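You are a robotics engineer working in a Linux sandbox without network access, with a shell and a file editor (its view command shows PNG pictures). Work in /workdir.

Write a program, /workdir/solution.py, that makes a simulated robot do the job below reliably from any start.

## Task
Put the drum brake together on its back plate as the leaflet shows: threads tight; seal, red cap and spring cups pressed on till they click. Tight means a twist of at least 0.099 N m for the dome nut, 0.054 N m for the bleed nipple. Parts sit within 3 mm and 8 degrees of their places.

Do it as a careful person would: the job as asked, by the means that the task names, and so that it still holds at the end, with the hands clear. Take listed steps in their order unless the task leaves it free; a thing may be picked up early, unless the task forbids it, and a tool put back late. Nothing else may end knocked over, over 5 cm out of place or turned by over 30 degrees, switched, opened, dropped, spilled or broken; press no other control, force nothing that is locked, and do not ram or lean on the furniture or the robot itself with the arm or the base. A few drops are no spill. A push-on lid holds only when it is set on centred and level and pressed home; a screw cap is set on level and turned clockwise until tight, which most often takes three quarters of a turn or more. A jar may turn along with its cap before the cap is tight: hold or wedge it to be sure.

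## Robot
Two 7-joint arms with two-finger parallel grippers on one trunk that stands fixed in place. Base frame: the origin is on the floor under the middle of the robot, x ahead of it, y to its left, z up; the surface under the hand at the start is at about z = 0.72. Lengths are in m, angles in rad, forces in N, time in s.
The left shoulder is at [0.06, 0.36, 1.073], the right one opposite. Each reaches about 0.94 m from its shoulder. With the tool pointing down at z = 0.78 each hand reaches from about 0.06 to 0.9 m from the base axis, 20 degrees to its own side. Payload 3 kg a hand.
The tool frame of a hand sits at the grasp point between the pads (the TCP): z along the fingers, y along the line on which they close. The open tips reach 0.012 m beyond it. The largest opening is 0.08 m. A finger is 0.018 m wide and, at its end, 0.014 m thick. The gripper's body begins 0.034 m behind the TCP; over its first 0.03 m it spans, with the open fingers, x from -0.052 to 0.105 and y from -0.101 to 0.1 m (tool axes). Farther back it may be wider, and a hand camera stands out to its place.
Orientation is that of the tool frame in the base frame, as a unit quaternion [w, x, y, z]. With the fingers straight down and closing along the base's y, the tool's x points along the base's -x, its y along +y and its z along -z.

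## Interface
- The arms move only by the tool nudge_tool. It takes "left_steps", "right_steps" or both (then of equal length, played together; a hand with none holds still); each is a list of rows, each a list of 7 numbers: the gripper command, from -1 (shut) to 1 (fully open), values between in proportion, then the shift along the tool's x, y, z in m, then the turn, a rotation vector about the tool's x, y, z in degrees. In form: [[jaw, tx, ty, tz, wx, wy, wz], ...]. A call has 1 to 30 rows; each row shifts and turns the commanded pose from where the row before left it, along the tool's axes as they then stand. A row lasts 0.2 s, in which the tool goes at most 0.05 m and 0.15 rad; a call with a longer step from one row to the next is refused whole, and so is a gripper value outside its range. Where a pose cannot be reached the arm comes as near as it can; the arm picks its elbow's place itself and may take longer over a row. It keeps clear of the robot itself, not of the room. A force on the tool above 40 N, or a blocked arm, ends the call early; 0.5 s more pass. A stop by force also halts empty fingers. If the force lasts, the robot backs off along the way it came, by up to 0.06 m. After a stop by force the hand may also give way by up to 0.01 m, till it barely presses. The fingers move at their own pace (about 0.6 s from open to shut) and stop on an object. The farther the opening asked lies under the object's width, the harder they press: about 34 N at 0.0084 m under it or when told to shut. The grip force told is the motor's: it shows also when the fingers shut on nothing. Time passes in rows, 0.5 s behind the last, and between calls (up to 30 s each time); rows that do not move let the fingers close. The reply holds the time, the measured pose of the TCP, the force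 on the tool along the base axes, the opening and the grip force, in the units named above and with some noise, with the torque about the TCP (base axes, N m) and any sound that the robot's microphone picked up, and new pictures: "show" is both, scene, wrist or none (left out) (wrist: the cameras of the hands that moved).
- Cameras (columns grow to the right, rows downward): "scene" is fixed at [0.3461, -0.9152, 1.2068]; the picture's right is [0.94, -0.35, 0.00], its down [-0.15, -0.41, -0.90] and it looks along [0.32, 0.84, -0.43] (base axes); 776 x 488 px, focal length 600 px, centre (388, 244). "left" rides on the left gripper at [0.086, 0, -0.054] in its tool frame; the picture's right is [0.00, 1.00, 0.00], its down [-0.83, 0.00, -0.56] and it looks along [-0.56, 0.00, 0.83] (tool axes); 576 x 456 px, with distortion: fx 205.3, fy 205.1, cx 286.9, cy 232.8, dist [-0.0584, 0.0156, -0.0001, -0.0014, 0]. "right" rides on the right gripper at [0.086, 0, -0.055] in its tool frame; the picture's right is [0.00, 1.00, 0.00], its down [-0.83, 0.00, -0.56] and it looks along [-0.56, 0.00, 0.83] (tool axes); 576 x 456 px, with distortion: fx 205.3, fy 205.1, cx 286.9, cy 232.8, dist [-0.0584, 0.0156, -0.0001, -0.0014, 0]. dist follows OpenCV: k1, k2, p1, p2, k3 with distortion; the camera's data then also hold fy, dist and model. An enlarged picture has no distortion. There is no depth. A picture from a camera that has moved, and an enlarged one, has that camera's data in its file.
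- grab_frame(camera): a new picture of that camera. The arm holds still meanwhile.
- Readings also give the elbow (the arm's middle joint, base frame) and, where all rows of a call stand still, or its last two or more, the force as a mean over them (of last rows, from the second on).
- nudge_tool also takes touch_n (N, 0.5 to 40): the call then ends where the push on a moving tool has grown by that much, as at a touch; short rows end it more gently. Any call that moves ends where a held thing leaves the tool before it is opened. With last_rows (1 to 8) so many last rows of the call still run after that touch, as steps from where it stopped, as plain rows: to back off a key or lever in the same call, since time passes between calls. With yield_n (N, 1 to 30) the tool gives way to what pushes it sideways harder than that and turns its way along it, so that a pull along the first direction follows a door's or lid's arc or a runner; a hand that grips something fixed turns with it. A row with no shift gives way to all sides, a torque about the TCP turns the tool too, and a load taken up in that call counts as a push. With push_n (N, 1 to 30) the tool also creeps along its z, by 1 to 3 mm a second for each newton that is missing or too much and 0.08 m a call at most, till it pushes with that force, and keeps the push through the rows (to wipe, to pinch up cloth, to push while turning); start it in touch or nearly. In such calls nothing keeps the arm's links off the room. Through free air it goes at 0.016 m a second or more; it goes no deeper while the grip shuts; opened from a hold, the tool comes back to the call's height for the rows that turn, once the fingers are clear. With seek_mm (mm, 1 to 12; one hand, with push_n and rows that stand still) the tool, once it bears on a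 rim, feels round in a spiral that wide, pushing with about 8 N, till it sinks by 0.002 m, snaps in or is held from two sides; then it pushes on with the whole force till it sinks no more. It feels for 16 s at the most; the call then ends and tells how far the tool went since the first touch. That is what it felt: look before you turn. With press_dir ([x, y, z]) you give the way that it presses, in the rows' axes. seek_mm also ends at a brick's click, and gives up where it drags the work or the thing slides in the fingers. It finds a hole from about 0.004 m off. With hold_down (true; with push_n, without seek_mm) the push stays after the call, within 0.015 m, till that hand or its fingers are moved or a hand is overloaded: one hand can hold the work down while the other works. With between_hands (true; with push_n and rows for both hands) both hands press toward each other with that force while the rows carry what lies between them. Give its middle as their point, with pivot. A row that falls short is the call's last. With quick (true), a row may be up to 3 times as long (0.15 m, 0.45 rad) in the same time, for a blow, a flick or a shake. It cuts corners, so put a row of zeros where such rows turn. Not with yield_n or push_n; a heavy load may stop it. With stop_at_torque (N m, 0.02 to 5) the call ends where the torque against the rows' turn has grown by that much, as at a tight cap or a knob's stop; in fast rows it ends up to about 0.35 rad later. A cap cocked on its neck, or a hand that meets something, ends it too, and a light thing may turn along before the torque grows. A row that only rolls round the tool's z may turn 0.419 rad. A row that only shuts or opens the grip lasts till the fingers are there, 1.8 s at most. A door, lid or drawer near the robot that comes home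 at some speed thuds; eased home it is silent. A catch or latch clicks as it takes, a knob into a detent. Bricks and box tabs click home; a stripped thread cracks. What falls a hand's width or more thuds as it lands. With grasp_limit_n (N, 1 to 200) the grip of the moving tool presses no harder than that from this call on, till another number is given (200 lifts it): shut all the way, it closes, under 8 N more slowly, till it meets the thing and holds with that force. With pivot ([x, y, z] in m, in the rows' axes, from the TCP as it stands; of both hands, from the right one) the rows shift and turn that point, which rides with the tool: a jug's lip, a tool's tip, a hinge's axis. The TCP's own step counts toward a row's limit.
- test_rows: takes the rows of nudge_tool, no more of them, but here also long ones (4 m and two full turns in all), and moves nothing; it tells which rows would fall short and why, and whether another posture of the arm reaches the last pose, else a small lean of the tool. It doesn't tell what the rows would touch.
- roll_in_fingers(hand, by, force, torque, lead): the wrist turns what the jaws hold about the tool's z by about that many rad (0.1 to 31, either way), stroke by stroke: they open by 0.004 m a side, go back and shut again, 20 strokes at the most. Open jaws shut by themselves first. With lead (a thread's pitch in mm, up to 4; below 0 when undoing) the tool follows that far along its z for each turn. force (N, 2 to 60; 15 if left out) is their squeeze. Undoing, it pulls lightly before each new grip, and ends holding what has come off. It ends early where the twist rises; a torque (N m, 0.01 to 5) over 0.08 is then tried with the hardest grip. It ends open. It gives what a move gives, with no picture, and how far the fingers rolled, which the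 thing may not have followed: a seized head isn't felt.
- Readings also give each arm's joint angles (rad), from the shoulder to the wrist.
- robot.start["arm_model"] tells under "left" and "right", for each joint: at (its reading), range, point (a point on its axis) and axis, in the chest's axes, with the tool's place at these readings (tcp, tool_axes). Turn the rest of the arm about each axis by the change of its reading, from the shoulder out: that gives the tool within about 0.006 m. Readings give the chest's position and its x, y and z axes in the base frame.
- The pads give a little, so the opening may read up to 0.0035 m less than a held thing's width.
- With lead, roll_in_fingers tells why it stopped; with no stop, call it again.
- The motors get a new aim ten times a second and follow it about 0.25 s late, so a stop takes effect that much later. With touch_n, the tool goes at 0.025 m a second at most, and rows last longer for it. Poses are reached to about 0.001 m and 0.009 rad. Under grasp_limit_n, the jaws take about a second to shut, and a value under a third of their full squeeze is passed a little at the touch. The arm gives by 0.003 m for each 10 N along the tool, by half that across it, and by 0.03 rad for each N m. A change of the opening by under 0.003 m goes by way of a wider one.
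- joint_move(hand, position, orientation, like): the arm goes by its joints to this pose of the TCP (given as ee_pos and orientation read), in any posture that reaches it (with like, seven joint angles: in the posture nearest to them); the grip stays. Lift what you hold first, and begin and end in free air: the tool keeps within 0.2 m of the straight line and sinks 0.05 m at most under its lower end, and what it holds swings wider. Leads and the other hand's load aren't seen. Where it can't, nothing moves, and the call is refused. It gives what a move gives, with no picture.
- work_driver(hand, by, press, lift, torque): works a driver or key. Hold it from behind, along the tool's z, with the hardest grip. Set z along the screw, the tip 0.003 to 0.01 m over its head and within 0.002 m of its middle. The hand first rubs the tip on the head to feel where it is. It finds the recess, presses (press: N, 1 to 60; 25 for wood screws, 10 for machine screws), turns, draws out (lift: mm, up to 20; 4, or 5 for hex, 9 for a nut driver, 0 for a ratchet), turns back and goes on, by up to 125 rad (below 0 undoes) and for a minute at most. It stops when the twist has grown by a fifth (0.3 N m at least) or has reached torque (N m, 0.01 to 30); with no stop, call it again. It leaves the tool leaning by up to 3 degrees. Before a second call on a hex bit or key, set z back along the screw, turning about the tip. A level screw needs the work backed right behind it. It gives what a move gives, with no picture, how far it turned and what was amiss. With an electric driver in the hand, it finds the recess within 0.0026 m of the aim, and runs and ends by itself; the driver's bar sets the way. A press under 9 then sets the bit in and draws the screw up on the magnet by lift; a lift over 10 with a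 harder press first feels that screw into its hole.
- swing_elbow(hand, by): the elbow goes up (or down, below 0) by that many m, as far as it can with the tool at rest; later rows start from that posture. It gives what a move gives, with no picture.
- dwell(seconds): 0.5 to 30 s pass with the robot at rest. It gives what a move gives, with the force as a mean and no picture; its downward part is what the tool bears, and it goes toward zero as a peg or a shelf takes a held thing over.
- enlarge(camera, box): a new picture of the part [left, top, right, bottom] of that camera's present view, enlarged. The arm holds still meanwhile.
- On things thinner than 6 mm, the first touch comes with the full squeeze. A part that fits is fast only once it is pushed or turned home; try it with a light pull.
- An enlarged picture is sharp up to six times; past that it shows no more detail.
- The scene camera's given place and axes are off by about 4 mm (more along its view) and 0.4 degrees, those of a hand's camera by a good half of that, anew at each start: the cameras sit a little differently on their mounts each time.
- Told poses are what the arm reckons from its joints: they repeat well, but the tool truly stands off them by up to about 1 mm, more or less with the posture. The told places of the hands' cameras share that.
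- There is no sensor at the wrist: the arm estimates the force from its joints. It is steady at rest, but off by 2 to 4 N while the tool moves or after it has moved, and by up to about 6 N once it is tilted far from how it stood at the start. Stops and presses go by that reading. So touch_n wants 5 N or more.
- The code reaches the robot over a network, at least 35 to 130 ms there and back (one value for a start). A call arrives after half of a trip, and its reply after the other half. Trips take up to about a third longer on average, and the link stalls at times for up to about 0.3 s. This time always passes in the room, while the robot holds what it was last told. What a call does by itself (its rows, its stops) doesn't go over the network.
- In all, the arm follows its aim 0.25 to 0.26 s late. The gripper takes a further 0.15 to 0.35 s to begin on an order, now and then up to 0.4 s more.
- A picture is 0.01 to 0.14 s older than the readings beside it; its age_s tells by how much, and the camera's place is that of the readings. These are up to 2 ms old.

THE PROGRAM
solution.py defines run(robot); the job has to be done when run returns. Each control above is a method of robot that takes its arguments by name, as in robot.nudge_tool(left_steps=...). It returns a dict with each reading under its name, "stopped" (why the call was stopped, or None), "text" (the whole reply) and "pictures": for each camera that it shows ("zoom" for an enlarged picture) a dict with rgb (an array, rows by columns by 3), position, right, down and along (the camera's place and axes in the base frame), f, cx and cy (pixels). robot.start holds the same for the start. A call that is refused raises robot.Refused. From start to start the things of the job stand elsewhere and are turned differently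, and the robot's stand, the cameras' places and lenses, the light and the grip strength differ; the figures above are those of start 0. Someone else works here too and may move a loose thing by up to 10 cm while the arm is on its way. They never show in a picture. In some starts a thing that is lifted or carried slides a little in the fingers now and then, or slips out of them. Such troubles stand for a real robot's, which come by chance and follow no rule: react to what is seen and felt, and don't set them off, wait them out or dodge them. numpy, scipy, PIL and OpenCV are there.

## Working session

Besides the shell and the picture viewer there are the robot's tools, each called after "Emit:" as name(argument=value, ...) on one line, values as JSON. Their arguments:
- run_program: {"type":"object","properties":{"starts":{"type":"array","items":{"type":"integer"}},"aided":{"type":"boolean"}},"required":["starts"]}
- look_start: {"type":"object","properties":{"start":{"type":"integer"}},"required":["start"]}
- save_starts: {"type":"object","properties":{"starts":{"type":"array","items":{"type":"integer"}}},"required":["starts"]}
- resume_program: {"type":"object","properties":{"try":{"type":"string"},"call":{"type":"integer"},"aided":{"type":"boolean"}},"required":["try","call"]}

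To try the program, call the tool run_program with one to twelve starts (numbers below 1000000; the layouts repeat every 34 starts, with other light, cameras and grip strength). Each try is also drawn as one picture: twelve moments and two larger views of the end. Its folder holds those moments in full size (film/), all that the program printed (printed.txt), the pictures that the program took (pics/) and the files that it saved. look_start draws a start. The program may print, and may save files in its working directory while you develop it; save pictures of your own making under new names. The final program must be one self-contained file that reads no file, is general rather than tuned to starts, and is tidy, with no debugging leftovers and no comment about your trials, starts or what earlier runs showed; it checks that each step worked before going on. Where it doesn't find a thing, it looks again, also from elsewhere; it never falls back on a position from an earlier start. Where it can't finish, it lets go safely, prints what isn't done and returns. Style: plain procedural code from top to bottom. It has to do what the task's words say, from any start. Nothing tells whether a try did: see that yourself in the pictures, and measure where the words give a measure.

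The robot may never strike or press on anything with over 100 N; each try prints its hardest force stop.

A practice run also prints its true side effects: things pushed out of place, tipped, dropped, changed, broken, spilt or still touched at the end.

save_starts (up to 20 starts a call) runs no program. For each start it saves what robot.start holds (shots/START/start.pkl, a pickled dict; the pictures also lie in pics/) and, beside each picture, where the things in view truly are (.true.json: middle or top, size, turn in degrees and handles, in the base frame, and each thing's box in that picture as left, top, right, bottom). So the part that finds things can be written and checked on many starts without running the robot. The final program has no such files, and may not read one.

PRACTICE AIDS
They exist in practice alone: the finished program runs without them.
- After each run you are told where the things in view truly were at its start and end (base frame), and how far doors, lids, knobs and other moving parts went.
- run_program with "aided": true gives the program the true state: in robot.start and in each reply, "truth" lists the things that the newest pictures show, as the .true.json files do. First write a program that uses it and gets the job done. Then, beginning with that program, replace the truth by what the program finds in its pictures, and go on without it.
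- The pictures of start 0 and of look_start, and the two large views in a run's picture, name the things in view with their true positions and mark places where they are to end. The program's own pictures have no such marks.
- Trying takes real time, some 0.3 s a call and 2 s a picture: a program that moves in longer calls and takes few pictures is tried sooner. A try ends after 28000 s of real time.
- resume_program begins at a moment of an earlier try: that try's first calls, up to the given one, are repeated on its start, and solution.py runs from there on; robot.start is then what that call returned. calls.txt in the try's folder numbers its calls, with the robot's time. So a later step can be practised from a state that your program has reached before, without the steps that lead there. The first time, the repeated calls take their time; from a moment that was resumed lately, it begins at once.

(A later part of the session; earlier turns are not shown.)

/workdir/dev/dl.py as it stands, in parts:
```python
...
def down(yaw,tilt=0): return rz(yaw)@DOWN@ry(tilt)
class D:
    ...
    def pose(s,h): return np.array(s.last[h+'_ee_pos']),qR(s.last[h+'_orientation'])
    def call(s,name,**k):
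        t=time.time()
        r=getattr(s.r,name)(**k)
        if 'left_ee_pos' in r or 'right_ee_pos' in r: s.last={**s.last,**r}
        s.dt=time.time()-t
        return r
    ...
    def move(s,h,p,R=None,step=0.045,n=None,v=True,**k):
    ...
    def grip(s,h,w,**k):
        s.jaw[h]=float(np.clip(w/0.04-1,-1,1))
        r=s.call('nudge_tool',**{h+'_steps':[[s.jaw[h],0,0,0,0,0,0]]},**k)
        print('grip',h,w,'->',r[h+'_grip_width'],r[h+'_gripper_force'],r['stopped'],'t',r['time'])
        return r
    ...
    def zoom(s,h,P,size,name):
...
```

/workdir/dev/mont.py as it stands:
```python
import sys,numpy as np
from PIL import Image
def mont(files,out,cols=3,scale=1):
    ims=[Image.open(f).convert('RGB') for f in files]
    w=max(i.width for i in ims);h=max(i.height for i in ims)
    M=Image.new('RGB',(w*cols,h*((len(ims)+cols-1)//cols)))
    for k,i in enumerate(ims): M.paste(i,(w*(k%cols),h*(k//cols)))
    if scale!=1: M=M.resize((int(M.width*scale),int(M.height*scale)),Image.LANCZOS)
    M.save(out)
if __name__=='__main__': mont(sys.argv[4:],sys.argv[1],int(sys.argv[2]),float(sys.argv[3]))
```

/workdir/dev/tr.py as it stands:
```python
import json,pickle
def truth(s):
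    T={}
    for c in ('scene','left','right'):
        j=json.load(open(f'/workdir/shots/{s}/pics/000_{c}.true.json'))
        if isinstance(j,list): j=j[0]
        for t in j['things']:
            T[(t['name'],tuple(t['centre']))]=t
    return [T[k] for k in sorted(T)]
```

Emit:
run_program(starts=[0])

```text
start 0: the program ran to its end; ended at 27 s after 25 calls; force stops 0; side effects: none; picture: runs/005_start0/film.png
truly, at the start (base frame, m): brake back plate middle [0.681, -0.092, 0.75], turned 95.0 degrees; brake shoe middle [0.576, 0.311, 0.744], turned 84.0 degrees; steady spring middle [0.655, -0.332, 0.736], turned -26.0 degrees; brake shoe middle [0.566, 0.219, 0.744], turned -96.0 degrees; steady spring middle [0.483, -0.062, 0.727], turned -6.0 degrees; adjuster strut middle [0.531, 0.04, 0.729], turned 19.0 degrees; anchor link middle [0.594, -0.449, 0.741], turned -92.0 degrees; wheel cylinder middle [0.467, -0.205, 0.742], turned -165.0 degrees; dome nut middle [0.483, -0.148, 0.728], turned 121.0 degrees; spring cup middle [0.536, -0.395, 0.739], turned -92.0 degrees; dome nut middle [0.645, -0.263, 0.737], turned 8.0 degrees; spring cup middle [0.534, -0.457, 0.739], turned -92.0 degrees; bleed nipple middle [0.448, -0.385, 0.731], turned -38.0 degrees; dust cap middle [0.809, -0.448, 0.727], turned -2.0 degrees; hub seal middle [0.444, -0.011, 0.726], turned 166.0 degrees; spring board middle [0.597, -0.366, 0.729], turned -92.0 degrees
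truly, at the end (base frame, m): brake back plate middle [0.681, -0.092, 0.75], turned 95.0 degrees; brake shoe middle [0.576, 0.311, 0.744], turned 84.0 degrees; steady spring middle [0.655, -0.332, 0.736], turned -26.0 degrees; brake shoe middle [0.566, 0.219, 0.744], turned -96.0 degrees; steady spring middle [0.483, -0.062, 0.727], turned -6.0 degrees; adjuster strut middle [0.531, 0.04, 0.729], turned 19.0 degrees; anchor link middle [0.594, -0.449, 0.741], turned -92.0 degrees; wheel cylinder middle [0.467, -0.205, 0.742], turned -165.0 degrees; dome nut middle [0.483, -0.148, 0.728], turned 121.0 degrees; spring cup middle [0.536, -0.395, 0.739], turned -92.0 degrees; dome nut middle [0.645, -0.263, 0.737], turned 8.0 degrees; spring cup middle [0.534, -0.457, 0.739], turned -92.0 degrees; bleed nipple middle [0.448, -0.385, 0.731], turned -38.0 degrees; dust cap middle [0.809, -0.448, 0.727], turned -2.0 degrees; hub seal middle [0.444, -0.011, 0.726], turned 166.0 degrees; pebble middle [0.95, -0.227, 0.725], turned 53.0 degrees
move left [0.5  0.35 1.  ] err mm [-0.1  0.2 -0.4] deg [-0.23 -0.23  0.  ] F [-1.8, -1.6, -0.7] None t 2.4 wall 2.4
move right [ 0.4694 -0.0993  0.85  ] err mm [-0.4 -0.6  0. ] deg [-0.23  0.14  0.23] F [-1.4, -1.0, 0.8] None t 5.0 wall 2.7
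{'stopped': None, 'text': 'every row is in reach', 'every row is in reach': '', 'pictures': {}}
move right [ 0.5094 -0.148   0.85  ] err mm [-0.6  0.6  0.2] deg [ 0.18  0.01 -0.27] F [-0.4, -0.2, 1.6] None t 7.9 wall 3.7
time: 7.9
left_ee_pos: [0.4998, 0.3501, 0.9998]
left_orientation: [0.001, -0.001, 1.0, 0.0]
left_force: [-0.4, -1.4, -0.4]
left_moment: [0.14, -0.07, 0.0]
left_grip_width: 0.0799
left_gripper_force: 0.0
left_joint angles: [0.154, -0.227, -0.131, 2.522, -0.038, 0.845, 0.054]
left_elbow: [0.0701, 0.3691, 1.3989]
right_ee_pos: [0.5088, -0.1474, 0.8502]
right_orientation: [-0.208, 0.002, 0.978, 0.002]
right_force: [-0.4, -0.2, 1.6]
right_moment: [-0.09, -0.05, -0.21]
right_grip_width: 0.0799
right_gripper_force: 0.1
right_joint angles: [0.792, 0.431, -0.412, 2.098, 0.37, 1.077, 0.138]
right_elbow: [0.225, -0.24, 1.3281]
right joints allow a turn about the tool's z of: [2.269, -4.014]
chest position: [-0.0001, -0.0, 1.073]
chest axes: [[1.0, 0.0, 0.0001], [0.0, 1.0, 0.0001], [-0.0001, -0.0001, 1.0]]
dict_keys(['stopped', 'text', 'time', 'left_ee_pos', 'left_orientation', 'left_force', 'left_moment', 'left_grip_width', 'left_gripper_force', 'left_joint angles', 'left_elbow', 'right_ee_pos', 'right_orientation', 'right_force', 'right_moment', 'right_grip_width', 'right_gripper_force', 'right_joint angles', 'right_elbow', "right joints allow a turn about the tool's z of", 'chest position', 'chest axes', 'pictures'])
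move right [ 0.5 -0.2  0.9] err mm [-0.2  0.  -0.1] deg [ 0.   -0.34  0.  ] F [0.3, 1.3, 0.2] None t 9.1 wall 1.2
grip right 0.08 -> 0.0799 0.1 None t 9.9
grip right 0.04 -> 0.0401 0.2 None t 11.9
grip right 0.0 -> 0.0 26.2 None t 13.6
grip right 0.02 -> 0.0199 0.1 None t 15.4
move right [ 0.55 -0.1   0.9 ] err mm [-0.6  0.2  0.5] deg [-0.23 -0.11 -0.11] F [-0.6, -0.3, -0.4] None t 16.6 wall 1.8
move right [ 0.55 -0.1   0.9 ] err mm [ 0.9 -0.9 -0.8] deg [0.24 0.45 0.3 ] F [-0.5, 1.3, 0.8] None t 19.4 wall 2.4
move right [ 0.55 -0.1   0.9 ] err mm [-0.2  0.6  0.2] deg [ 0.09 -0.13 -0.28] F [-2.1, -0.1, 0.5] None t 23.2 wall 3.3
grip right 0.08 -> 0.0799 0.0 None t 25.2
move right [ 0.8  -0.1   0.87] err mm [-0.2 -0.8 -0.2] deg [-0.22  0.18 -0.05] F [-2.4, 1.2, 0.0] None t 27.2 wall 1.9
```

```bash
cd /workdir; cd runs/005_start0; python3 ../../dev/mont.py ../../dev/m.png 3 1 fing?.png fr1.png fr2.png leaf.png;  python3 ../../dev/mont.py ../../dev/m2.png 2 1 sc?.png
```

```text
(no output)
```

View /workdir/dev/m.png

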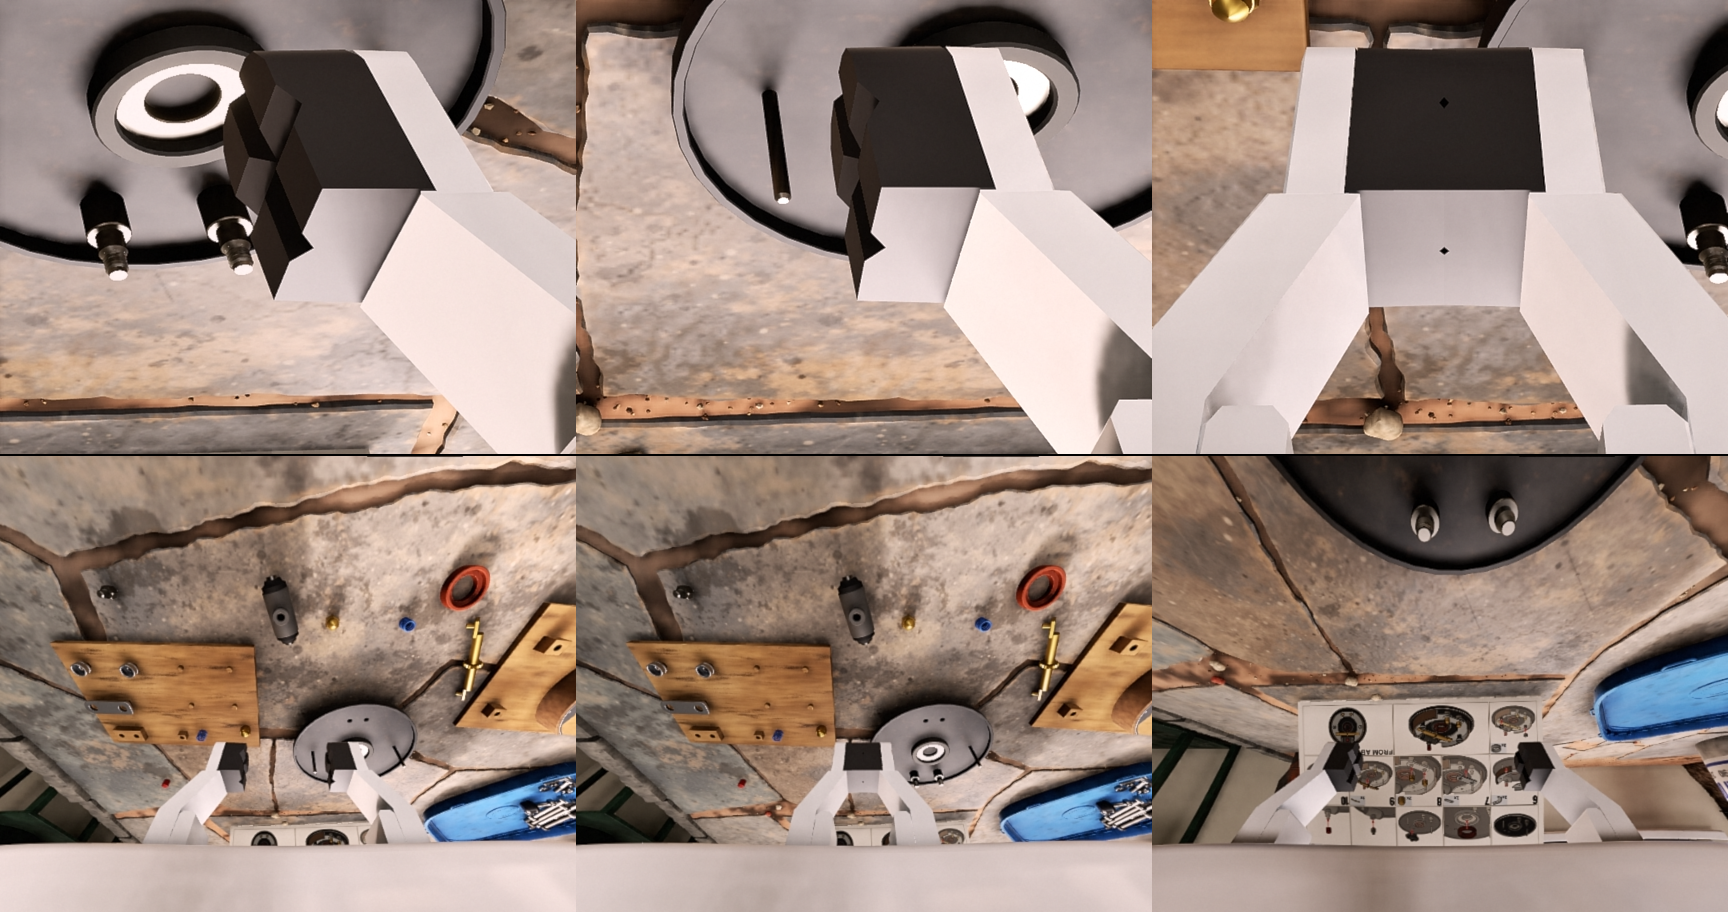

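View /workdir/dev/m2.png

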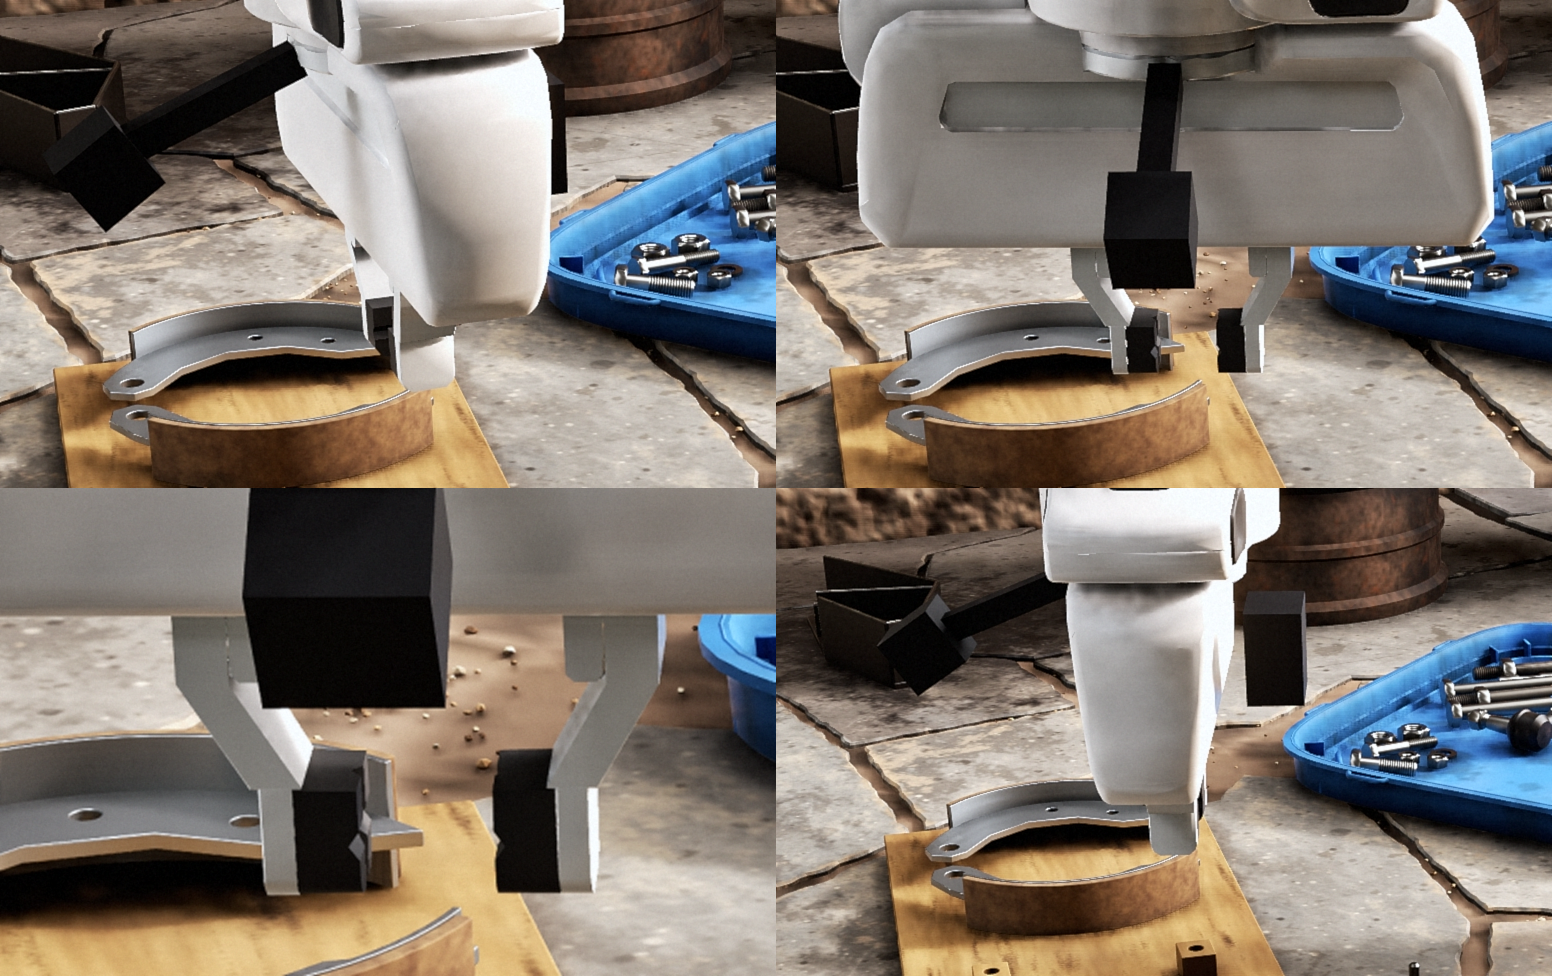

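```bash
cd /workdir/dev; cat > kin.py <<'EOF'
import numpy as np
from scipy.spatial.transform import Rotation as Rot
def fk(m,q):
    R=np.eye(3);t=np.zeros(3);pts=[];axs=[]
    for p,a,q0,qi in zip(m['point'],m['axis'],m['at'],q):
        p=np.array(p);a=np.array(a)/np.linalg.norm(a)
        pts.append(R@p+t);axs.append(R@a)
        Q=Rot.from_rotvec(a*(qi-q0)).as_matrix()
        t=R@(p-Q@p)+t;R=R@Q
    return R@np.array(m['tcp'])+t,R@np.array(m['tool_axes']).T,np.array(pts),np.array(axs)
EOF
python3 - <<'EOF'
import pickle,numpy as np
from tr import *
from kin import *
np.set_printoptions(precision=4,suppress=True)
for s in range(20):
    d=pickle.load(open(f'../shots/{s}/start.pkl','rb'))
    T=truth(s)
    out=[]
    for t in T:
        c=np.array(t['centre'][:2]); dl=np.linalg.norm(c-[.06,.36]); dr=np.linalg.norm(c-[.06,-.36])
        if 'plate' in t['name']: out.insert(0,f"PLATE L{dl:.2f} R{dr:.2f}")
        elif min(dl,dr)>0.78: out.append(f"{t['name']} L{dl:.2f} R{dr:.2f}")
    print(s,d['chest position'],d['arm_model']['right']['point'][0],out)
for h in ('left','right'):
    m=d['arm_model'][h]
    p,R,pts,axs=fk(m,np.zeros(7)); print(p,R,pts,axs,sep='\n')
EOF
```

```text
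0 [-0.0, 0.0001, 1.073] [0.06, -0.36, 0.0] ['PLATE L0.77 R0.68']
1 [0.0002, -0.0, 1.0729] [0.06, -0.36, 0.0] ['PLATE L0.70 R0.78']
2 [-0.0001, -0.0, 1.0729] [0.06, -0.36, 0.0] ['PLATE L0.86 R0.83']
3 [0.0001, -0.0, 1.0729] [0.06, -0.36, 0.0] ['PLATE L0.85 R0.81']
4 [-0.0, 0.0, 1.073] [0.06, -0.36, 0.0] ['PLATE L0.61 R0.53']
5 [-0.0, 0.0001, 1.073] [0.06, -0.36, 0.0] ['PLATE L0.63 R0.70', 'dome nut L0.86 R0.81', 'hub seal L0.84 R0.86']
6 [-0.0, -0.0001, 1.0731] [0.06, -0.36, 0.0] ['PLATE L0.82 R0.78']
7 [-0.0003, -0.0001, 1.0732] [0.06, -0.36, 0.0] ['PLATE L0.71 R0.71']
8 [0.0001, 0.0, 1.0729] [0.06, -0.36, 0.0] ['PLATE L0.69 R0.80', 'steady spring L0.97 R0.79', 'steady spring L0.96 R0.81']
9 [0.0001, -0.0002, 1.0731] [0.06, -0.36, 0.0] ['PLATE L0.77 R0.82', 'steady spring L0.89 R0.83']
10 [0.0001, 0.0001, 1.0728] [0.06, -0.36, 0.0] ['PLATE L0.60 R0.76', 'dome nut L0.80 R0.88', 'hub seal L0.81 R0.79']
11 [0.0, 0.0, 1.0731] [0.06, -0.36, 0.0] ['PLATE L0.67 R0.62', 'dust cap L1.12 R0.87', 'hub seal L0.81 R0.79', 'steady spring L0.79 R0.86', 'steady spring L0.97 R0.86']
12 [0.0001, -0.0001, 1.073] [0.06, -0.36, 0.0] ['PLATE L0.73 R0.74', 'hub seal L0.94 R0.85']
13 [-0.0001, 0.0, 1.0733] [0.06, -0.36, 0.0] ['PLATE L0.56 R0.73']
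14 [-0.0001, 0.0001, 1.073] [0.06, -0.36, 0.0] ['PLATE L0.76 R0.85']
15 [0.0001, 0.0001, 1.073] [0.06, -0.36, 0.0] ['PLATE L0.68 R0.70']
16 [-0.0, -0.0, 1.0729] [0.06, -0.36, 0.0] ['PLATE L0.85 R0.83', 'dome nut L0.96 R0.83', 'hub seal L1.12 R0.78']
17 [0.0, 0.0001, 1.073] [0.06, -0.36, 0.0] ['PLATE L0.81 R0.76']
18 [-0.0, 0.0, 1.073] [0.06, -0.36, 0.0] ['PLATE L0.58 R0.62', 'steady spring L0.84 R0.87']
19 [0.0, -0.0, 1.073] [0.06, -0.36, 0.0] ['PLATE L0.68 R0.76', 'dust cap L0.86 R0.85']
[-0.028   0.3601  0.9069]
[[ 1.     -0.     -0.0001]
 [ 0.      1.      0.0001]
 [ 0.0001 -0.0001  1.    ]]
[[ 0.06    0.36    0.    ]
 [ 0.06    0.36    0.    ]
 [ 0.06    0.36    0.316 ]
 [ 0.1425  0.36    0.316 ]
 [ 0.0601  0.3601  0.7   ]
 [ 0.0601  0.3601  0.7   ]
 [-0.028   0.36    0.8069]]
[[ 0.      0.     -1.    ]
 [-0.      1.      0.    ]
 [ 0.     -0.     -1.    ]
 [ 0.      1.     -0.    ]
 [-0.     -0.0001 -1.    ]
 [-0.      1.     -0.0002]
 [ 0.0001 -0.0001 -1.    ]]
[-0.0279 -0.3599  0.907 ]
[[ 1.      0.0003  0.0001]
 [-0.0003  1.     -0.    ]
 [-0.0001  0.      1.    ]]
[[ 0.06   -0.36    0.    ]
 [ 0.06   -0.36    0.    ]
 [ 0.06   -0.36    0.316 ]
 [ 0.1425 -0.36    0.316 ]
 [ 0.0601 -0.36    0.7001]
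 [ 0.0601 -0.36    0.7001]
 [-0.0279 -0.3599  0.807 ]]
[[ 0.      0.      1.    ]
 [ 0.      1.      0.    ]
 [ 0.0001 -0.      1.    ]
 [ 0.0001  1.     -0.    ]
 [ 0.      0.0001  1.    ]
 [ 0.0002  1.      0.    ]
 [ 0.0001 -0.      1.    ]]
```

```bash
cd /workdir; cat > solution.py <<'EOF'
import sys; sys.path.insert(0,'/workdir/dev')
from dl import *
def run(robot):
    d=D(robot)
    T={}
    for t in robot.start['truth']: T.setdefault(t['name'],[]).append(np.array(t['centre']))
    d.move('left',[0.45,0.35,1.0],down(0))
    P=np.array([0.55,-0.1,0.85])
    for k in range(4): d.move('right',P,down(20))
    print('zero rows')
    for k in range(2):
        r=d.call('nudge_tool',right_steps=[[1,0,0,0,0,0,0]]); print(r['right_ee_pos'],r['right_orientation'],r['time'])
    print('small steps x')
    for k in range(5):
        r=d.call('nudge_tool',right_steps=[[1,0.0003,0,0,0,0,0]]); print(r['right_ee_pos'],r['right_orientation'],r['time'])
    print('small steps z')
    for k in range(6):
        r=d.call('nudge_tool',right_steps=[[1,0,0,0.003,0,0,0]]); print(r['right_ee_pos'],r['right_orientation'],r['right_force'],r['time'])
    print('with hold rows')
    for k in range(3):
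        r=d.call('nudge_tool',right_steps=[[1,0,0,-0.02,0,0,0]]+[[1,0,0,0,0,0,0]]*3); print(r['right_ee_pos'],r['right_orientation'],r['right_force'],r['time'])
    for k in range(3):
        r=d.call('dwell',seconds=1); print(r['right_ee_pos'],r['right_orientation'],r['right_force'],r['time'])
    C=T['brake back plate'][0]
    d.move('right',[C[0],C[1],0.87],down(5))
    d.move('right',[C[0],C[1],0.77],down(5))
    d.grip('right',0.07)
    d.move('right',[C[0],C[1],0.74],down(5),step=0.003,touch_n=6)
    p,R=d.pose('right')
    d.move('right',p+[0,0,0.002],down(5))
    r=d.grip('right',0.0)
    d.move('right',p+[0,0,0.05],down(5),step=0.01)
    r=d.call('dwell',seconds=1); print(r['text'])
    d.sc=robot.start['pictures']['scene']
    d.zoom('scene',p+[0,0,0.03],0.3,'sc0')
    d.move('right',p+[0.06,0.06,0.05],down(50),step=0.01)
    d.move('right',p+[0.06,0.06,-0.005],down(50),step=0.004,touch_n=8)
    d.grip('right',0.08)
    d.move('right',p+[0.06,0.06,0.15],down(50))
    d.move('right',[0.4304,-0.0483,0.803],down(70,-21))
    r=d.move('right',[0.5094,-0.062,0.8096],down(0,24)); print(r['text'][-600:])
    d.move('right',[0.5,-0.2,0.95],down(0))
    for P in ([0.88,-0.1,0.8],[0.5,-0.2,0.8]):
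      for yaw in (0,-170,170):
        p0,R0=d.pose('right')
        rows=[[1,*(R0.T@(np.array(P)-p0)),0,0,-yaw]]
        print(P,yaw,robot.test_rows(right_steps=rows)['text'])
EOF
```

```text
(no output)
```

Emit:
run_program(starts=[0], aided=true)

```text
start 0: the program ran to its end; ended at 56 s after 46 calls; force stops 0; side effects: none; picture: runs/006_start0/film.png
truly, at the start (base frame, m): brake back plate middle [0.681, -0.092, 0.75], turned 95.0 degrees; brake shoe middle [0.576, 0.311, 0.744], turned 84.0 degrees; steady spring middle [0.655, -0.332, 0.736], turned -26.0 degrees; brake shoe middle [0.566, 0.219, 0.744], turned -96.0 degrees; steady spring middle [0.483, -0.062, 0.727], turned -6.0 degrees; adjuster strut middle [0.531, 0.04, 0.729], turned 19.0 degrees; anchor link middle [0.594, -0.449, 0.741], turned -92.0 degrees; wheel cylinder middle [0.467, -0.205, 0.742], turned -165.0 degrees; dome nut middle [0.483, -0.148, 0.728], turned 121.0 degrees; spring cup middle [0.536, -0.395, 0.739], turned -92.0 degrees; dome nut middle [0.645, -0.263, 0.737], turned 8.0 degrees; spring cup middle [0.534, -0.457, 0.739], turned -92.0 degrees; bleed nipple middle [0.448, -0.385, 0.731], turned -38.0 degrees; dust cap middle [0.809, -0.448, 0.727], turned -2.0 degrees; hub seal middle [0.444, -0.011, 0.726], turned 166.0 degrees; spring board middle [0.597, -0.366, 0.729], turned -92.0 degrees
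truly, at the end (base frame, m): brake back plate middle [0.679, -0.092, 0.75], turned 94.0 degrees; brake shoe middle [0.576, 0.311, 0.744], turned 84.0 degrees; steady spring middle [0.655, -0.332, 0.736], turned -26.0 degrees; brake shoe middle [0.566, 0.219, 0.744], turned -96.0 degrees; steady spring middle [0.483, -0.062, 0.727], turned -6.0 degrees; adjuster strut middle [0.531, 0.04, 0.729], turned 19.0 degrees; anchor link middle [0.594, -0.449, 0.741], turned -92.0 degrees; wheel cylinder middle [0.467, -0.205, 0.742], turned -165.0 degrees; dome nut middle [0.483, -0.148, 0.728], turned 121.0 degrees; spring cup middle [0.536, -0.395, 0.739], turned -92.0 degrees; dome nut middle [0.645, -0.263, 0.737], turned 8.0 degrees; spring cup middle [0.534, -0.457, 0.739], turned -92.0 degrees; bleed nipple middle [0.448, -0.385, 0.731], turned -38.0 degrees; dust cap middle [0.809, -0.448, 0.727], turned -2.0 degrees; hub seal middle [0.444, -0.011, 0.726], turned 166.0 degrees; spring board middle [0.597, -0.366, 0.729], turned -92.0 degrees
.143, 0.677, 0.401]
right_elbow: [0.328, -0.2692, 1.236]
chest position: [-0.0, 0.0001, 1.073]
chest axes: [[1.0, 0.0, 0.0], [0.0, 1.0, 0.0], [0.0, 0.0, 1.0]]
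move right [ 0.7405 -0.0315  0.8027] err mm [-0.9  0.4 -0.4] deg [-0.4   0.32  0.05] F [-1.6, -1.0, 0.7] None t 41.7 wall 2.6
move right [ 0.7405 -0.0315  0.7477] err mm [ 0.7 -0.1 10.9] deg [-0.06 -0.41 -0.1 ] F [-1.2, -0.1, 2.3] stopped in row 13 (right hand): the force on the tool changed by as much as was asked; the commanded pose now lies on the row's line, as far along as the tool got t 45.0 wall 4.1
grip right 0.08 -> 0.0794 0.1 None t 46.6
move right [ 0.7405 -0.0315  0.9027] err mm [ 0.4 -1.2 -1. ] deg [ 0.2  -0.16  0.31] F [0.2, 0.9, 0.7] None t 48.0 wall 1.7
move right [ 0.4304 -0.0483  0.803 ] err mm [-1.1  1.5  1.6] deg [ 0.13  0.14 -0.1 ] F [0.7, -0.9, 1.9] None t 50.4 wall 2.9
move right [ 0.5094 -0.062   0.8096] err mm [0.7 0.3 0.8] deg [-0.05  0.24 -0.22] F [-0.6, -1.3, 1.0] None t 53.2 wall 2.7
1
left_joint angles: [0.162, -0.382, -0.138, 2.669, -0.068, 0.853, 0.08]
left_elbow: [0.0198, 0.3778, 1.3969]
right_ee_pos: [0.5101, -0.0617, 0.8104]
right_orientation: [-0.21, 0.002, 0.978, 0.0]
right_force: [-0.6, -1.3, 1.0]
right_moment: [0.09, -0.03, -0.22]
right_grip_width: 0.0794
right_gripper_force: 0.1
right_joint angles: [0.328, 0.578, 0.209, 1.95, 0.112, 0.997, 0.452]
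right_elbow: [0.282, -0.2669, 1.294]
right joints allow a turn about the tool's z of: [1.745, -4.712]
chest position: [0.0001, 0.0002, 1.073]
chest axes: [[1.0, 0.0, -0.0001], [0.0, 1.0, -0.0001], [0.0001, 0.0001, 1.0]]
move right [ 0.5  -0.2   0.95] err mm [-0.4 -0.6 -0.9] deg [ 0.23 -0.46  0.  ] F [0.0, 0.0, 0.0] None t 54.9 wall 2.2
[0.88, -0.1, 0.8] 0 right hand would fall short: row 1 (row 1: the arm is stretched; short by 0.058 m and 0.0 rad; no clear posture reaches the last pose from here)
[0.88, -0.1, 0.8] -170 right hand would fall short: row 1 (row 1: joint 7 at its end (1 is at the shoulder); short by 0.109 m and 0.75 rad; no clear posture reaches the last pose from here)
[0.88, -0.1, 0.8] 170 right hand would fall short: row 1 (row 1: the arm is stretched; short by 0.057 m and 0.401 rad; no clear posture reaches the last pose from here)
[0.5, -0.2, 0.8] 0 every row is in reach
[0.5, -0.2, 0.8] -170 right hand would fall short: row 1 (row 1: joint 7 at its end (1 is at the shoulder); short by 0.019 m and 0.367 rad; another posture of the arm reaches the last pose)
[0.5, -0.2, 0.8] 170 every row is in reach
```

```bash
cd /workdir; cat runs/006_start0/printed.txt
```

```text
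move left [0.45 0.35 1.  ] err mm [ 0.7 -0.3 -0.4] deg [0.   0.   0.11] F [-1.6, -0.3, -0.6] None t 3.1 wall 2.8
move right [ 0.55 -0.1   0.85] err mm [-0.4  0.2  0.4] deg [0.   0.   0.04] F [-1.4, -1.8, 1.2] None t 5.5 wall 2.3
move right [ 0.55 -0.1   0.85] err mm [ 0.5 -0.2  0.2] deg [ 0.13 -0.09  0.04] F [-0.4, -1.0, 0.4] None t 6.3 wall 1.5
move right [ 0.55 -0.1   0.85] err mm [-0.4  0.  -0.1] deg [-0.25  0.07 -0.08] F [-0.7, -1.3, 1.1] None t 7.2 wall 0.8
move right [ 0.55 -0.1   0.85] err mm [-0.4 -0.1  0. ] deg [ 0.15 -0.21 -0.08] F [-0.4, 0.0, 0.7] None t 8.0 wall 0.8
zero rows
[0.5496, -0.1, 0.85] [0.002, -0.173, 0.985, 0.001] 8.8
[0.5496, -0.1, 0.8499] [0.002, -0.173, 0.985, 0.001] 9.6
small steps x
[0.5496, -0.1, 0.8499] [0.002, -0.173, 0.985, 0.001] 10.4
[0.5496, -0.1, 0.8499] [0.002, -0.173, 0.985, 0.001] 11.2
[0.5496, -0.1, 0.8499] [0.002, -0.173, 0.985, 0.001] 12.0
[0.5496, -0.1, 0.8499] [0.002, -0.173, 0.985, 0.001] 12.8
[0.5496, -0.1, 0.8499] [0.002, -0.173, 0.985, 0.001] 13.6
small steps z
[0.549, -0.0999, 0.8467] [0.002, -0.173, 0.985, 0.001] [-1.1, 0.0, 1.4] 14.4
[0.5489, -0.1001, 0.8437] [0.001, -0.173, 0.985, 0.001] [-0.6, 0.3, 1.0] 15.2
[0.549, -0.1001, 0.8404] [0.001, -0.173, 0.985, 0.001] [-1.2, 0.0, 1.6] 16.0
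[0.5489, -0.1, 0.8376] [0.002, -0.173, 0.985, 0.001] [-2.0, -0.3, 2.4] 16.9
[0.549, -0.0997, 0.8346] [0.002, -0.173, 0.985, 0.001] [-0.3, -0.2, 0.9] 17.7
[0.5491, -0.0999, 0.8317] [0.002, -0.173, 0.985, 0.001] [0.7, -0.1, 2.0] 18.5
with hold rows
[0.5488, -0.1001, 0.8511] [0.002, -0.173, 0.985, 0.001] [-0.9, 1.4, 0.7] 19.9
[0.5485, -0.1001, 0.8718] [0.002, -0.173, 0.985, 0.001] [0.0, -0.7, 1.2] 21.3
[0.5484, -0.1002, 0.8916] [0.002, -0.173, 0.985, 0.001] [-1.3, -0.1, -1.0] 22.7
[0.5484, -0.1002, 0.8915] [0.002, -0.173, 0.985, 0.001] [-1.4, 0.3, -0.3] 24.3
[0.5484, -0.1002, 0.8915] [0.002, -0.173, 0.985, 0.001] [-1.6, 0.3, -0.4] 25.9
[0.5484, -0.1002, 0.8915] [0.002, -0.173, 0.985, 0.001] [-1.9, 0.8, -0.6] 27.5
move right [ 0.681 -0.092  0.87 ] err mm [ 0.7 -0.5  0.4] deg [-0.24  0.33  0.04] F [-1.9, 1.0, 0.4] None t 28.7 wall 1.2
move right [ 0.681 -0.092  0.77 ] err mm [0.2 1.1 0.1] deg [ 0.35 -0.1   0.16] F [0.1, 0.5, 1.1] None t 29.9 wall 1.8
grip right 0.07 -> 0.0701 0.0 None t 31.1
move right [ 0.681 -0.092  0.74 ] err mm [-0.5  0.5 12.7] deg [ 0.12 -0.11  0.04] F [-1.2, -0.2, 2.6] stopped in row 8 (right hand): the force on the tool changed by as much as was asked; the commanded pose now lies on the row's line, as far along as the tool got t 33.3 wall 2.2
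move right [ 0.6805 -0.0915  0.7547] err mm [0.2 0.2 0. ] deg [ 0.23 -0.1   0.04] F [-0.5, -1.3, -0.4] None t 34.1 wall 1.0
grip right 0.0 -> 0.06 34.6 None t 35.8
move right [ 0.6805 -0.0915  0.8027] err mm [  1.9   0.9 -17.2] deg [ 0.59 -0.32  0.16] F [-2.2, -0.8, 1.6] stopped in row 5 (right hand): the held thing left the tool; the commanded pose is now the measured one t 37.2 wall 1.9
time: 38.8
left_ee_pos: [0.4511, 0.3495, 0.9996]
left_orientation: [0.0, -0.001, 1.0, 0.0]
left_force: [0.6, -0.7, -0.9]
left_mean force: [0.53, -0.79, -0.99]
left_moment: [0.12, -0.04, 0.02]
left_grip_width: 0.0799
left_gripper_force: 0.0
left_joint angles: [0.162, -0.382, -0.138, 2.667, -0.068, 0.853, 0.08]
left_elbow: [0.0198, 0.3778, 1.3969]
right_ee_pos: [0.6823, -0.0906, 0.7848]
right_orientation: [0.003, -0.045, 0.999, 0.005]
right_force: [-2.5, -0.7, 1.5]
right_mean force: [-2.8, -0.97, 1.41]
right_moment: [0.09, -0.29, -0.01]
right_grip_width: 0.0
right_gripper_force: 26.6
right_joint angles: [0.286, 0.794, 0.134, 1.67, -0.143, 0.677, 0.401]
right_elbow: [0.328, -0.2692, 1.236]
chest position: [-0.0, 0.0001, 1.073]
chest axes: [[1.0, 0.0, 0.0], [0.0, 1.0, 0.0], [0.0, 0.0, 1.0]]
move right [ 0.7405 -0.0315  0.8027] err mm [-0.9  0.4 -0.4] deg [-0.4   0.32  0.05] F [-1.6, -1.0, 0.7] None t 41.7 wall 2.6
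move right [ 0.7405 -0.0315  0.7477] err mm [ 0.7 -0.1 10.9] deg [-0.06 -0.41 -0.1 ] F [-1.2, -0.1, 2.3] stopped in row 13 (right hand): the force on the tool changed by as much as was asked; the commanded pose now lies on the row's line, as far along as the tool got t 45.0 wall 4.1
grip right 0.08 -> 0.0794 0.1 None t 46.6
move right [ 0.7405 -0.0315  0.9027] err mm [ 0.4 -1.2 -1. ] deg [ 0.2  -0.16  0.31] F [0.2, 0.9, 0.7] None t 48.0 wall 1.7
move right [ 0.4304 -0.0483  0.803 ] err mm [-1.1  1.5  1.6] deg [ 0.13  0.14 -0.1 ] F [0.7, -0.9, 1.9] None t 50.4 wall 2.9
move right [ 0.5094 -0.062   0.8096] err mm [0.7 0.3 0.8] deg [-0.05  0.24 -0.22] F [-0.6, -1.3, 1.0] None t 53.2 wall 2.7
1
left_joint angles: [0.162, -0.382, -0.138, 2.669, -0.068, 0.853, 0.08]
left_elbow: [0.0198, 0.3778, 1.3969]
right_ee_pos: [0.5101, -0.0617, 0.8104]
right_orientation: [-0.21, 0.002, 0.978, 0.0]
right_force: [-0.6, -1.3, 1.0]
right_moment: [0.09, -0.03, -0.22]
right_grip_width: 0.0794
right_gripper_force: 0.1
right_joint angles: [0.328, 0.578, 0.209, 1.95, 0.112, 0.997, 0.452]
right_elbow: [0.282, -0.2669, 1.294]
right joints allow a turn about the tool's z of: [1.745, -4.712]
chest position: [0.0001, 0.0002, 1.073]
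chest axes: [[1.0, 0.0, -0.0001], [0.0, 1.0, -0.0001], [0.0001, 0.0001, 1.0]]
move right [ 0.5  -0.2   0.95] err mm [-0.4 -0.6 -0.9] deg [ 0.23 -0.46  0.  ] F [0.0, 0.0, 0.0] None t 54.9 wall 2.2
[0.88, -0.1, 0.8] 0 right hand would fall short: row 1 (row 1: the arm is stretched; short by 0.058 m and 0.0 rad; no clear posture reaches the last pose from here)
[0.88, -0.1, 0.8] -170 right hand would fall short: row 1 (row 1: joint 7 at its end (1 is at the shoulder); short by 0.109 m and 0.75 rad; no clear posture reaches the last pose from here)
[0.88, -0.1, 0.8] 170 right hand would fall short: row 1 (row 1: the arm is stretched; short by 0.057 m and 0.401 rad; no clear posture reaches the last pose from here)
[0.5, -0.2, 0.8] 0 every row is in reach
[0.5, -0.2, 0.8] -170 right hand would fall short: row 1 (row 1: joint 7 at its end (1 is at the shoulder); short by 0.019 m and 0.367 rad; another posture of the arm reaches the last pose)
[0.5, -0.2, 0.8] 170 every row is in reach
```

```bash
cd /workdir; cat > solution.py <<'EOF'
import sys; sys.path.insert(0,'/workdir/dev')
from dl import *
def run(robot):
    d=D(robot)
    T={}
    for t in robot.start['truth']: T.setdefault(t['name'],[]).append(np.array(t['centre']))
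    d.sc=robot.start['pictures']['scene']
    d.move('left',[0.45,0.35,1.0],down(0))
    C=T['brake back plate'][0]
    d.move('right',[C[0],C[1],0.87],down(5))
    d.move('right',[C[0],C[1],0.77],down(5))
    d.move('right',[C[0],C[1],0.74],down(5),step=0.003,touch_n=6)
    p,R=d.pose('right')
    d.move('right',p+[0,0,0.0008],down(5))
    r=d.grip('right',0.0)
    d.zoom('scene',p,0.12,'sc0')
    for k in range(6):
        d.move('right',p+[0,0,0.002*(k+1)],down(5),step=0.001)
        r=d.call('dwell',seconds=0.5); print(r['right_mean force'],r['right_grip_width'],[ (t['centre'],t['tilt']) for t in r['truth'] if 'plate' in t['name']] if 'truth' in r else None)
    d.zoom('scene',p,0.25,'sc1')
    r=d.move('right',p+[0,0,0.04],down(5),step=0.003)
    d.zoom('scene',p,0.25,'sc2')
    r=d.call('dwell',seconds=0.5); print(r['right_mean force'],r['right_grip_width'])
    d.move('right',p+[0.05,0.07,0.04],down(50),step=0.006)
    d.move('right',p+[0.05,0.07,-0.005],down(50),step=0.003,touch_n=8)
    d.grip('right',0.08)
    d.move('right',p+[0.05,0.07,0.15],down(50))
    for P,yaw in (([0.55,-0.1,0.85],20),([0.65,0.05,0.83],-80),([0.5,-0.36,0.83],120)):
        P=np.array(P); G=down(yaw)
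        d.move('right',P,G)
        for k in range(4):
            p,R=d.pose('right')
            e=R.T@(P-p); w=np.degrees(Rot.from_matrix(R.T@G).as_rotvec())
            back=R.T@np.array([0.002,0.004,0.006])
            r=d.call('nudge_tool',right_steps=[[1,*(back+e),*(w+[0,0,1.5])],[1,0,0,0,0,0,0],[1,*(-back/2),0,0,-0.75],[1,*(-back/2),0,0,-0.75]])
            p,R=d.pose('right'); print('  it',np.round((p-P)*1e3,1),np.round(np.degrees(Rot.from_matrix(R@G.T).as_rotvec()),2),r['time'])
        for k in range(4):
            r=d.call('nudge_tool',right_steps=[[1,0,0,0.003,0,0,0]])
            p,R=d.pose('right'); print('  dn',np.round((p-P)*1e3,1),np.round(np.degrees(Rot.from_matrix(R@G.T).as_rotvec()),2),r['time'])
EOF
```

```text
(no output)
```

Emit:
run_program(starts=[0], aided=true)

```text
start 0: the program crashed; ended at 64 s after 47 calls; force stops 0; side effects: none; picture: runs/007_start0/film.png
truly, at the start (base frame, m): brake back plate middle [0.681, -0.092, 0.75], turned 95.0 degrees; brake shoe middle [0.576, 0.311, 0.744], turned 84.0 degrees; steady spring middle [0.655, -0.332, 0.736], turned -26.0 degrees; brake shoe middle [0.566, 0.219, 0.744], turned -96.0 degrees; steady spring middle [0.483, -0.062, 0.727], turned -6.0 degrees; adjuster strut middle [0.531, 0.04, 0.729], turned 19.0 degrees; anchor link middle [0.594, -0.449, 0.741], turned -92.0 degrees; wheel cylinder middle [0.467, -0.205, 0.742], turned -165.0 degrees; dome nut middle [0.483, -0.148, 0.728], turned 121.0 degrees; spring cup middle [0.536, -0.395, 0.739], turned -92.0 degrees; dome nut middle [0.645, -0.263, 0.737], turned 8.0 degrees; spring cup middle [0.534, -0.457, 0.739], turned -92.0 degrees; bleed nipple middle [0.448, -0.385, 0.731], turned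 -38.0 degrees; dust cap middle [0.809, -0.448, 0.727], turned -2.0 degrees; hub seal middle [0.444, -0.011, 0.726], turned 166.0 degrees; spring board middle [0.597, -0.366, 0.729], turned -92.0 degrees
truly, at the end (base frame, m): brake back plate middle [0.68, -0.092, 0.75], turned 94.0 degrees; brake shoe middle [0.576, 0.311, 0.744], turned 84.0 degrees; steady spring middle [0.655, -0.332, 0.736], turned -26.0 degrees; brake shoe middle [0.566, 0.219, 0.744], turned -96.0 degrees; steady spring middle [0.483, -0.062, 0.727], turned -6.0 degrees; adjuster strut middle [0.531, 0.04, 0.729], turned 19.0 degrees; anchor link middle [0.594, -0.449, 0.741], turned -92.0 degrees; wheel cylinder middle [0.467, -0.205, 0.742], turned -165.0 degrees; dome nut middle [0.483, -0.148, 0.728], turned 121.0 degrees; spring cup middle [0.536, -0.395, 0.739], turned -92.0 degrees; dome nut middle [0.645, -0.263, 0.737], turned 8.0 degrees; spring cup middle [0.534, -0.457, 0.739], turned -92.0 degrees; bleed nipple middle [0.448, -0.385, 0.731], turned -38.0 degrees; dust cap middle [0.809, -0.448, 0.727], turned -2.0 degrees; hub seal middle [0.444, -0.011, 0.726], turned 166.0 degrees; spring board middle [0.597, -0.366, 0.729], turned -92.0 degrees
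.2, -1.2] None t 27.4 wall 2.6
[-0.79, -0.11, -1.0] 0.0
move right [ 0.7318 -0.022   0.7975] err mm [ 0.6 -0.8  0.3] deg [-0.15  0.06 -0.31] F [-1.7, -0.7, 1.1] None t 32.5 wall 4.0
move right [ 0.7318 -0.022   0.7525] err mm [-1.6  0.2  5.9] deg [-0.15  0.06 -0.31] F [-0.8, 0.0, 1.6] stopped in row 16 (right hand): the force on the tool changed by as much as was asked; the commanded pose now lies on the row's line, as far along as the tool got t 36.3 wall 3.7
grip right 0.08 -> 0.0799 0.0 None t 37.7
move right [ 0.7318 -0.022   0.9075] err mm [-0.7 -0.   0.2] deg [-0.01 -0.51 -0.31] F [0.3, -0.5, 1.3] None t 39.2 wall 1.6
move right [ 0.55 -0.1   0.85] err mm [-0.1 -0.7  0. ] deg [ 0.25 -0.07  0.04] F [1.4, 1.0, 1.5] None t 40.9 wall 1.7
  it [0.5 0.3 0.1] [0.07 0.25 0.04] 42.3
  it [0.  0.6 0.4] [-0.09 -0.13  0.15] 43.7
  it [-0.3  0.6 -0.5] [-0.09 -0.13  0.04] 45.1
  it [ 0.3 -0.8 -0.3] [ 0.05  0.36 -0.3 ] 46.5
  dn [ 0.2 -0.4 -3.1] [ 0.05  0.36 -0.3 ] 47.3
  dn [ 0.3 -0.3 -5.7] [ 0.05  0.36 -0.3 ] 48.2
  dn [ 0.  -0.4 -8.8] [ 0.05  0.36 -0.19] 49.0
  dn [  0.2  -0.4 -11.8] [ 0.05  0.36 -0.19] 49.8
move right [0.65 0.05 0.83] err mm [-0.7  0.1 -0.1] deg [-0.32 -0.03 -0.18] F [-1.6, -0.6, 0.2] None t 53.0 wall 2.7
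  it [-0.3  0.1  0.2] [0.4  0.12 0.07] 54.4
  it [0.5 0.1 0.2] [-0.07 -0.09  0.14] 55.8
  it [-0.3 -0.5 -0.9] [-0.16 -0.01 -0.02] 57.2
  it [0.3 0.2 0.5] [-0.07 -0.09  0.3 ] 58.6
  dn [ 0.6  0.3 -2.7] [-0.07 -0.09  0.3 ] 59.4
  dn [ 0.5  0.4 -5.6] [-0.07 -0.09  0.3 ] 60.2
  dn [ 0.6  0.3 -8.7] [-0.07 -0.09  0.3 ] 61.0
  dn [  0.4   0.4 -11.7] [-0.07 -0.09  0.3 ] 61.9
move right [ 0.5  -0.36  0.83] err mm [ 98.4 270.9  -6.7] deg [-2.0000e-02 -3.0000e-01  1.0539e+02] F [-1.5, 0.2, 1.5] None t 64.1 wall 2.7
Traceback (most recent call last):
  File "solution.py", line 35, in run
    r=d.call('nudge_tool',right_steps=[[1,*(back+e),*(w+[0,0,1.5])],[1,0,0,0,0,0,0],[1,*(-back/2),0,0,-0.75],[1,*(-back/2),0,0,-0.75]])
  File "/workdir/dev/dl.py", line 18, in call
    r=getattr(s.r,name)(**k)
Refused: row 1 steps farther than a row can; nothing moved
```

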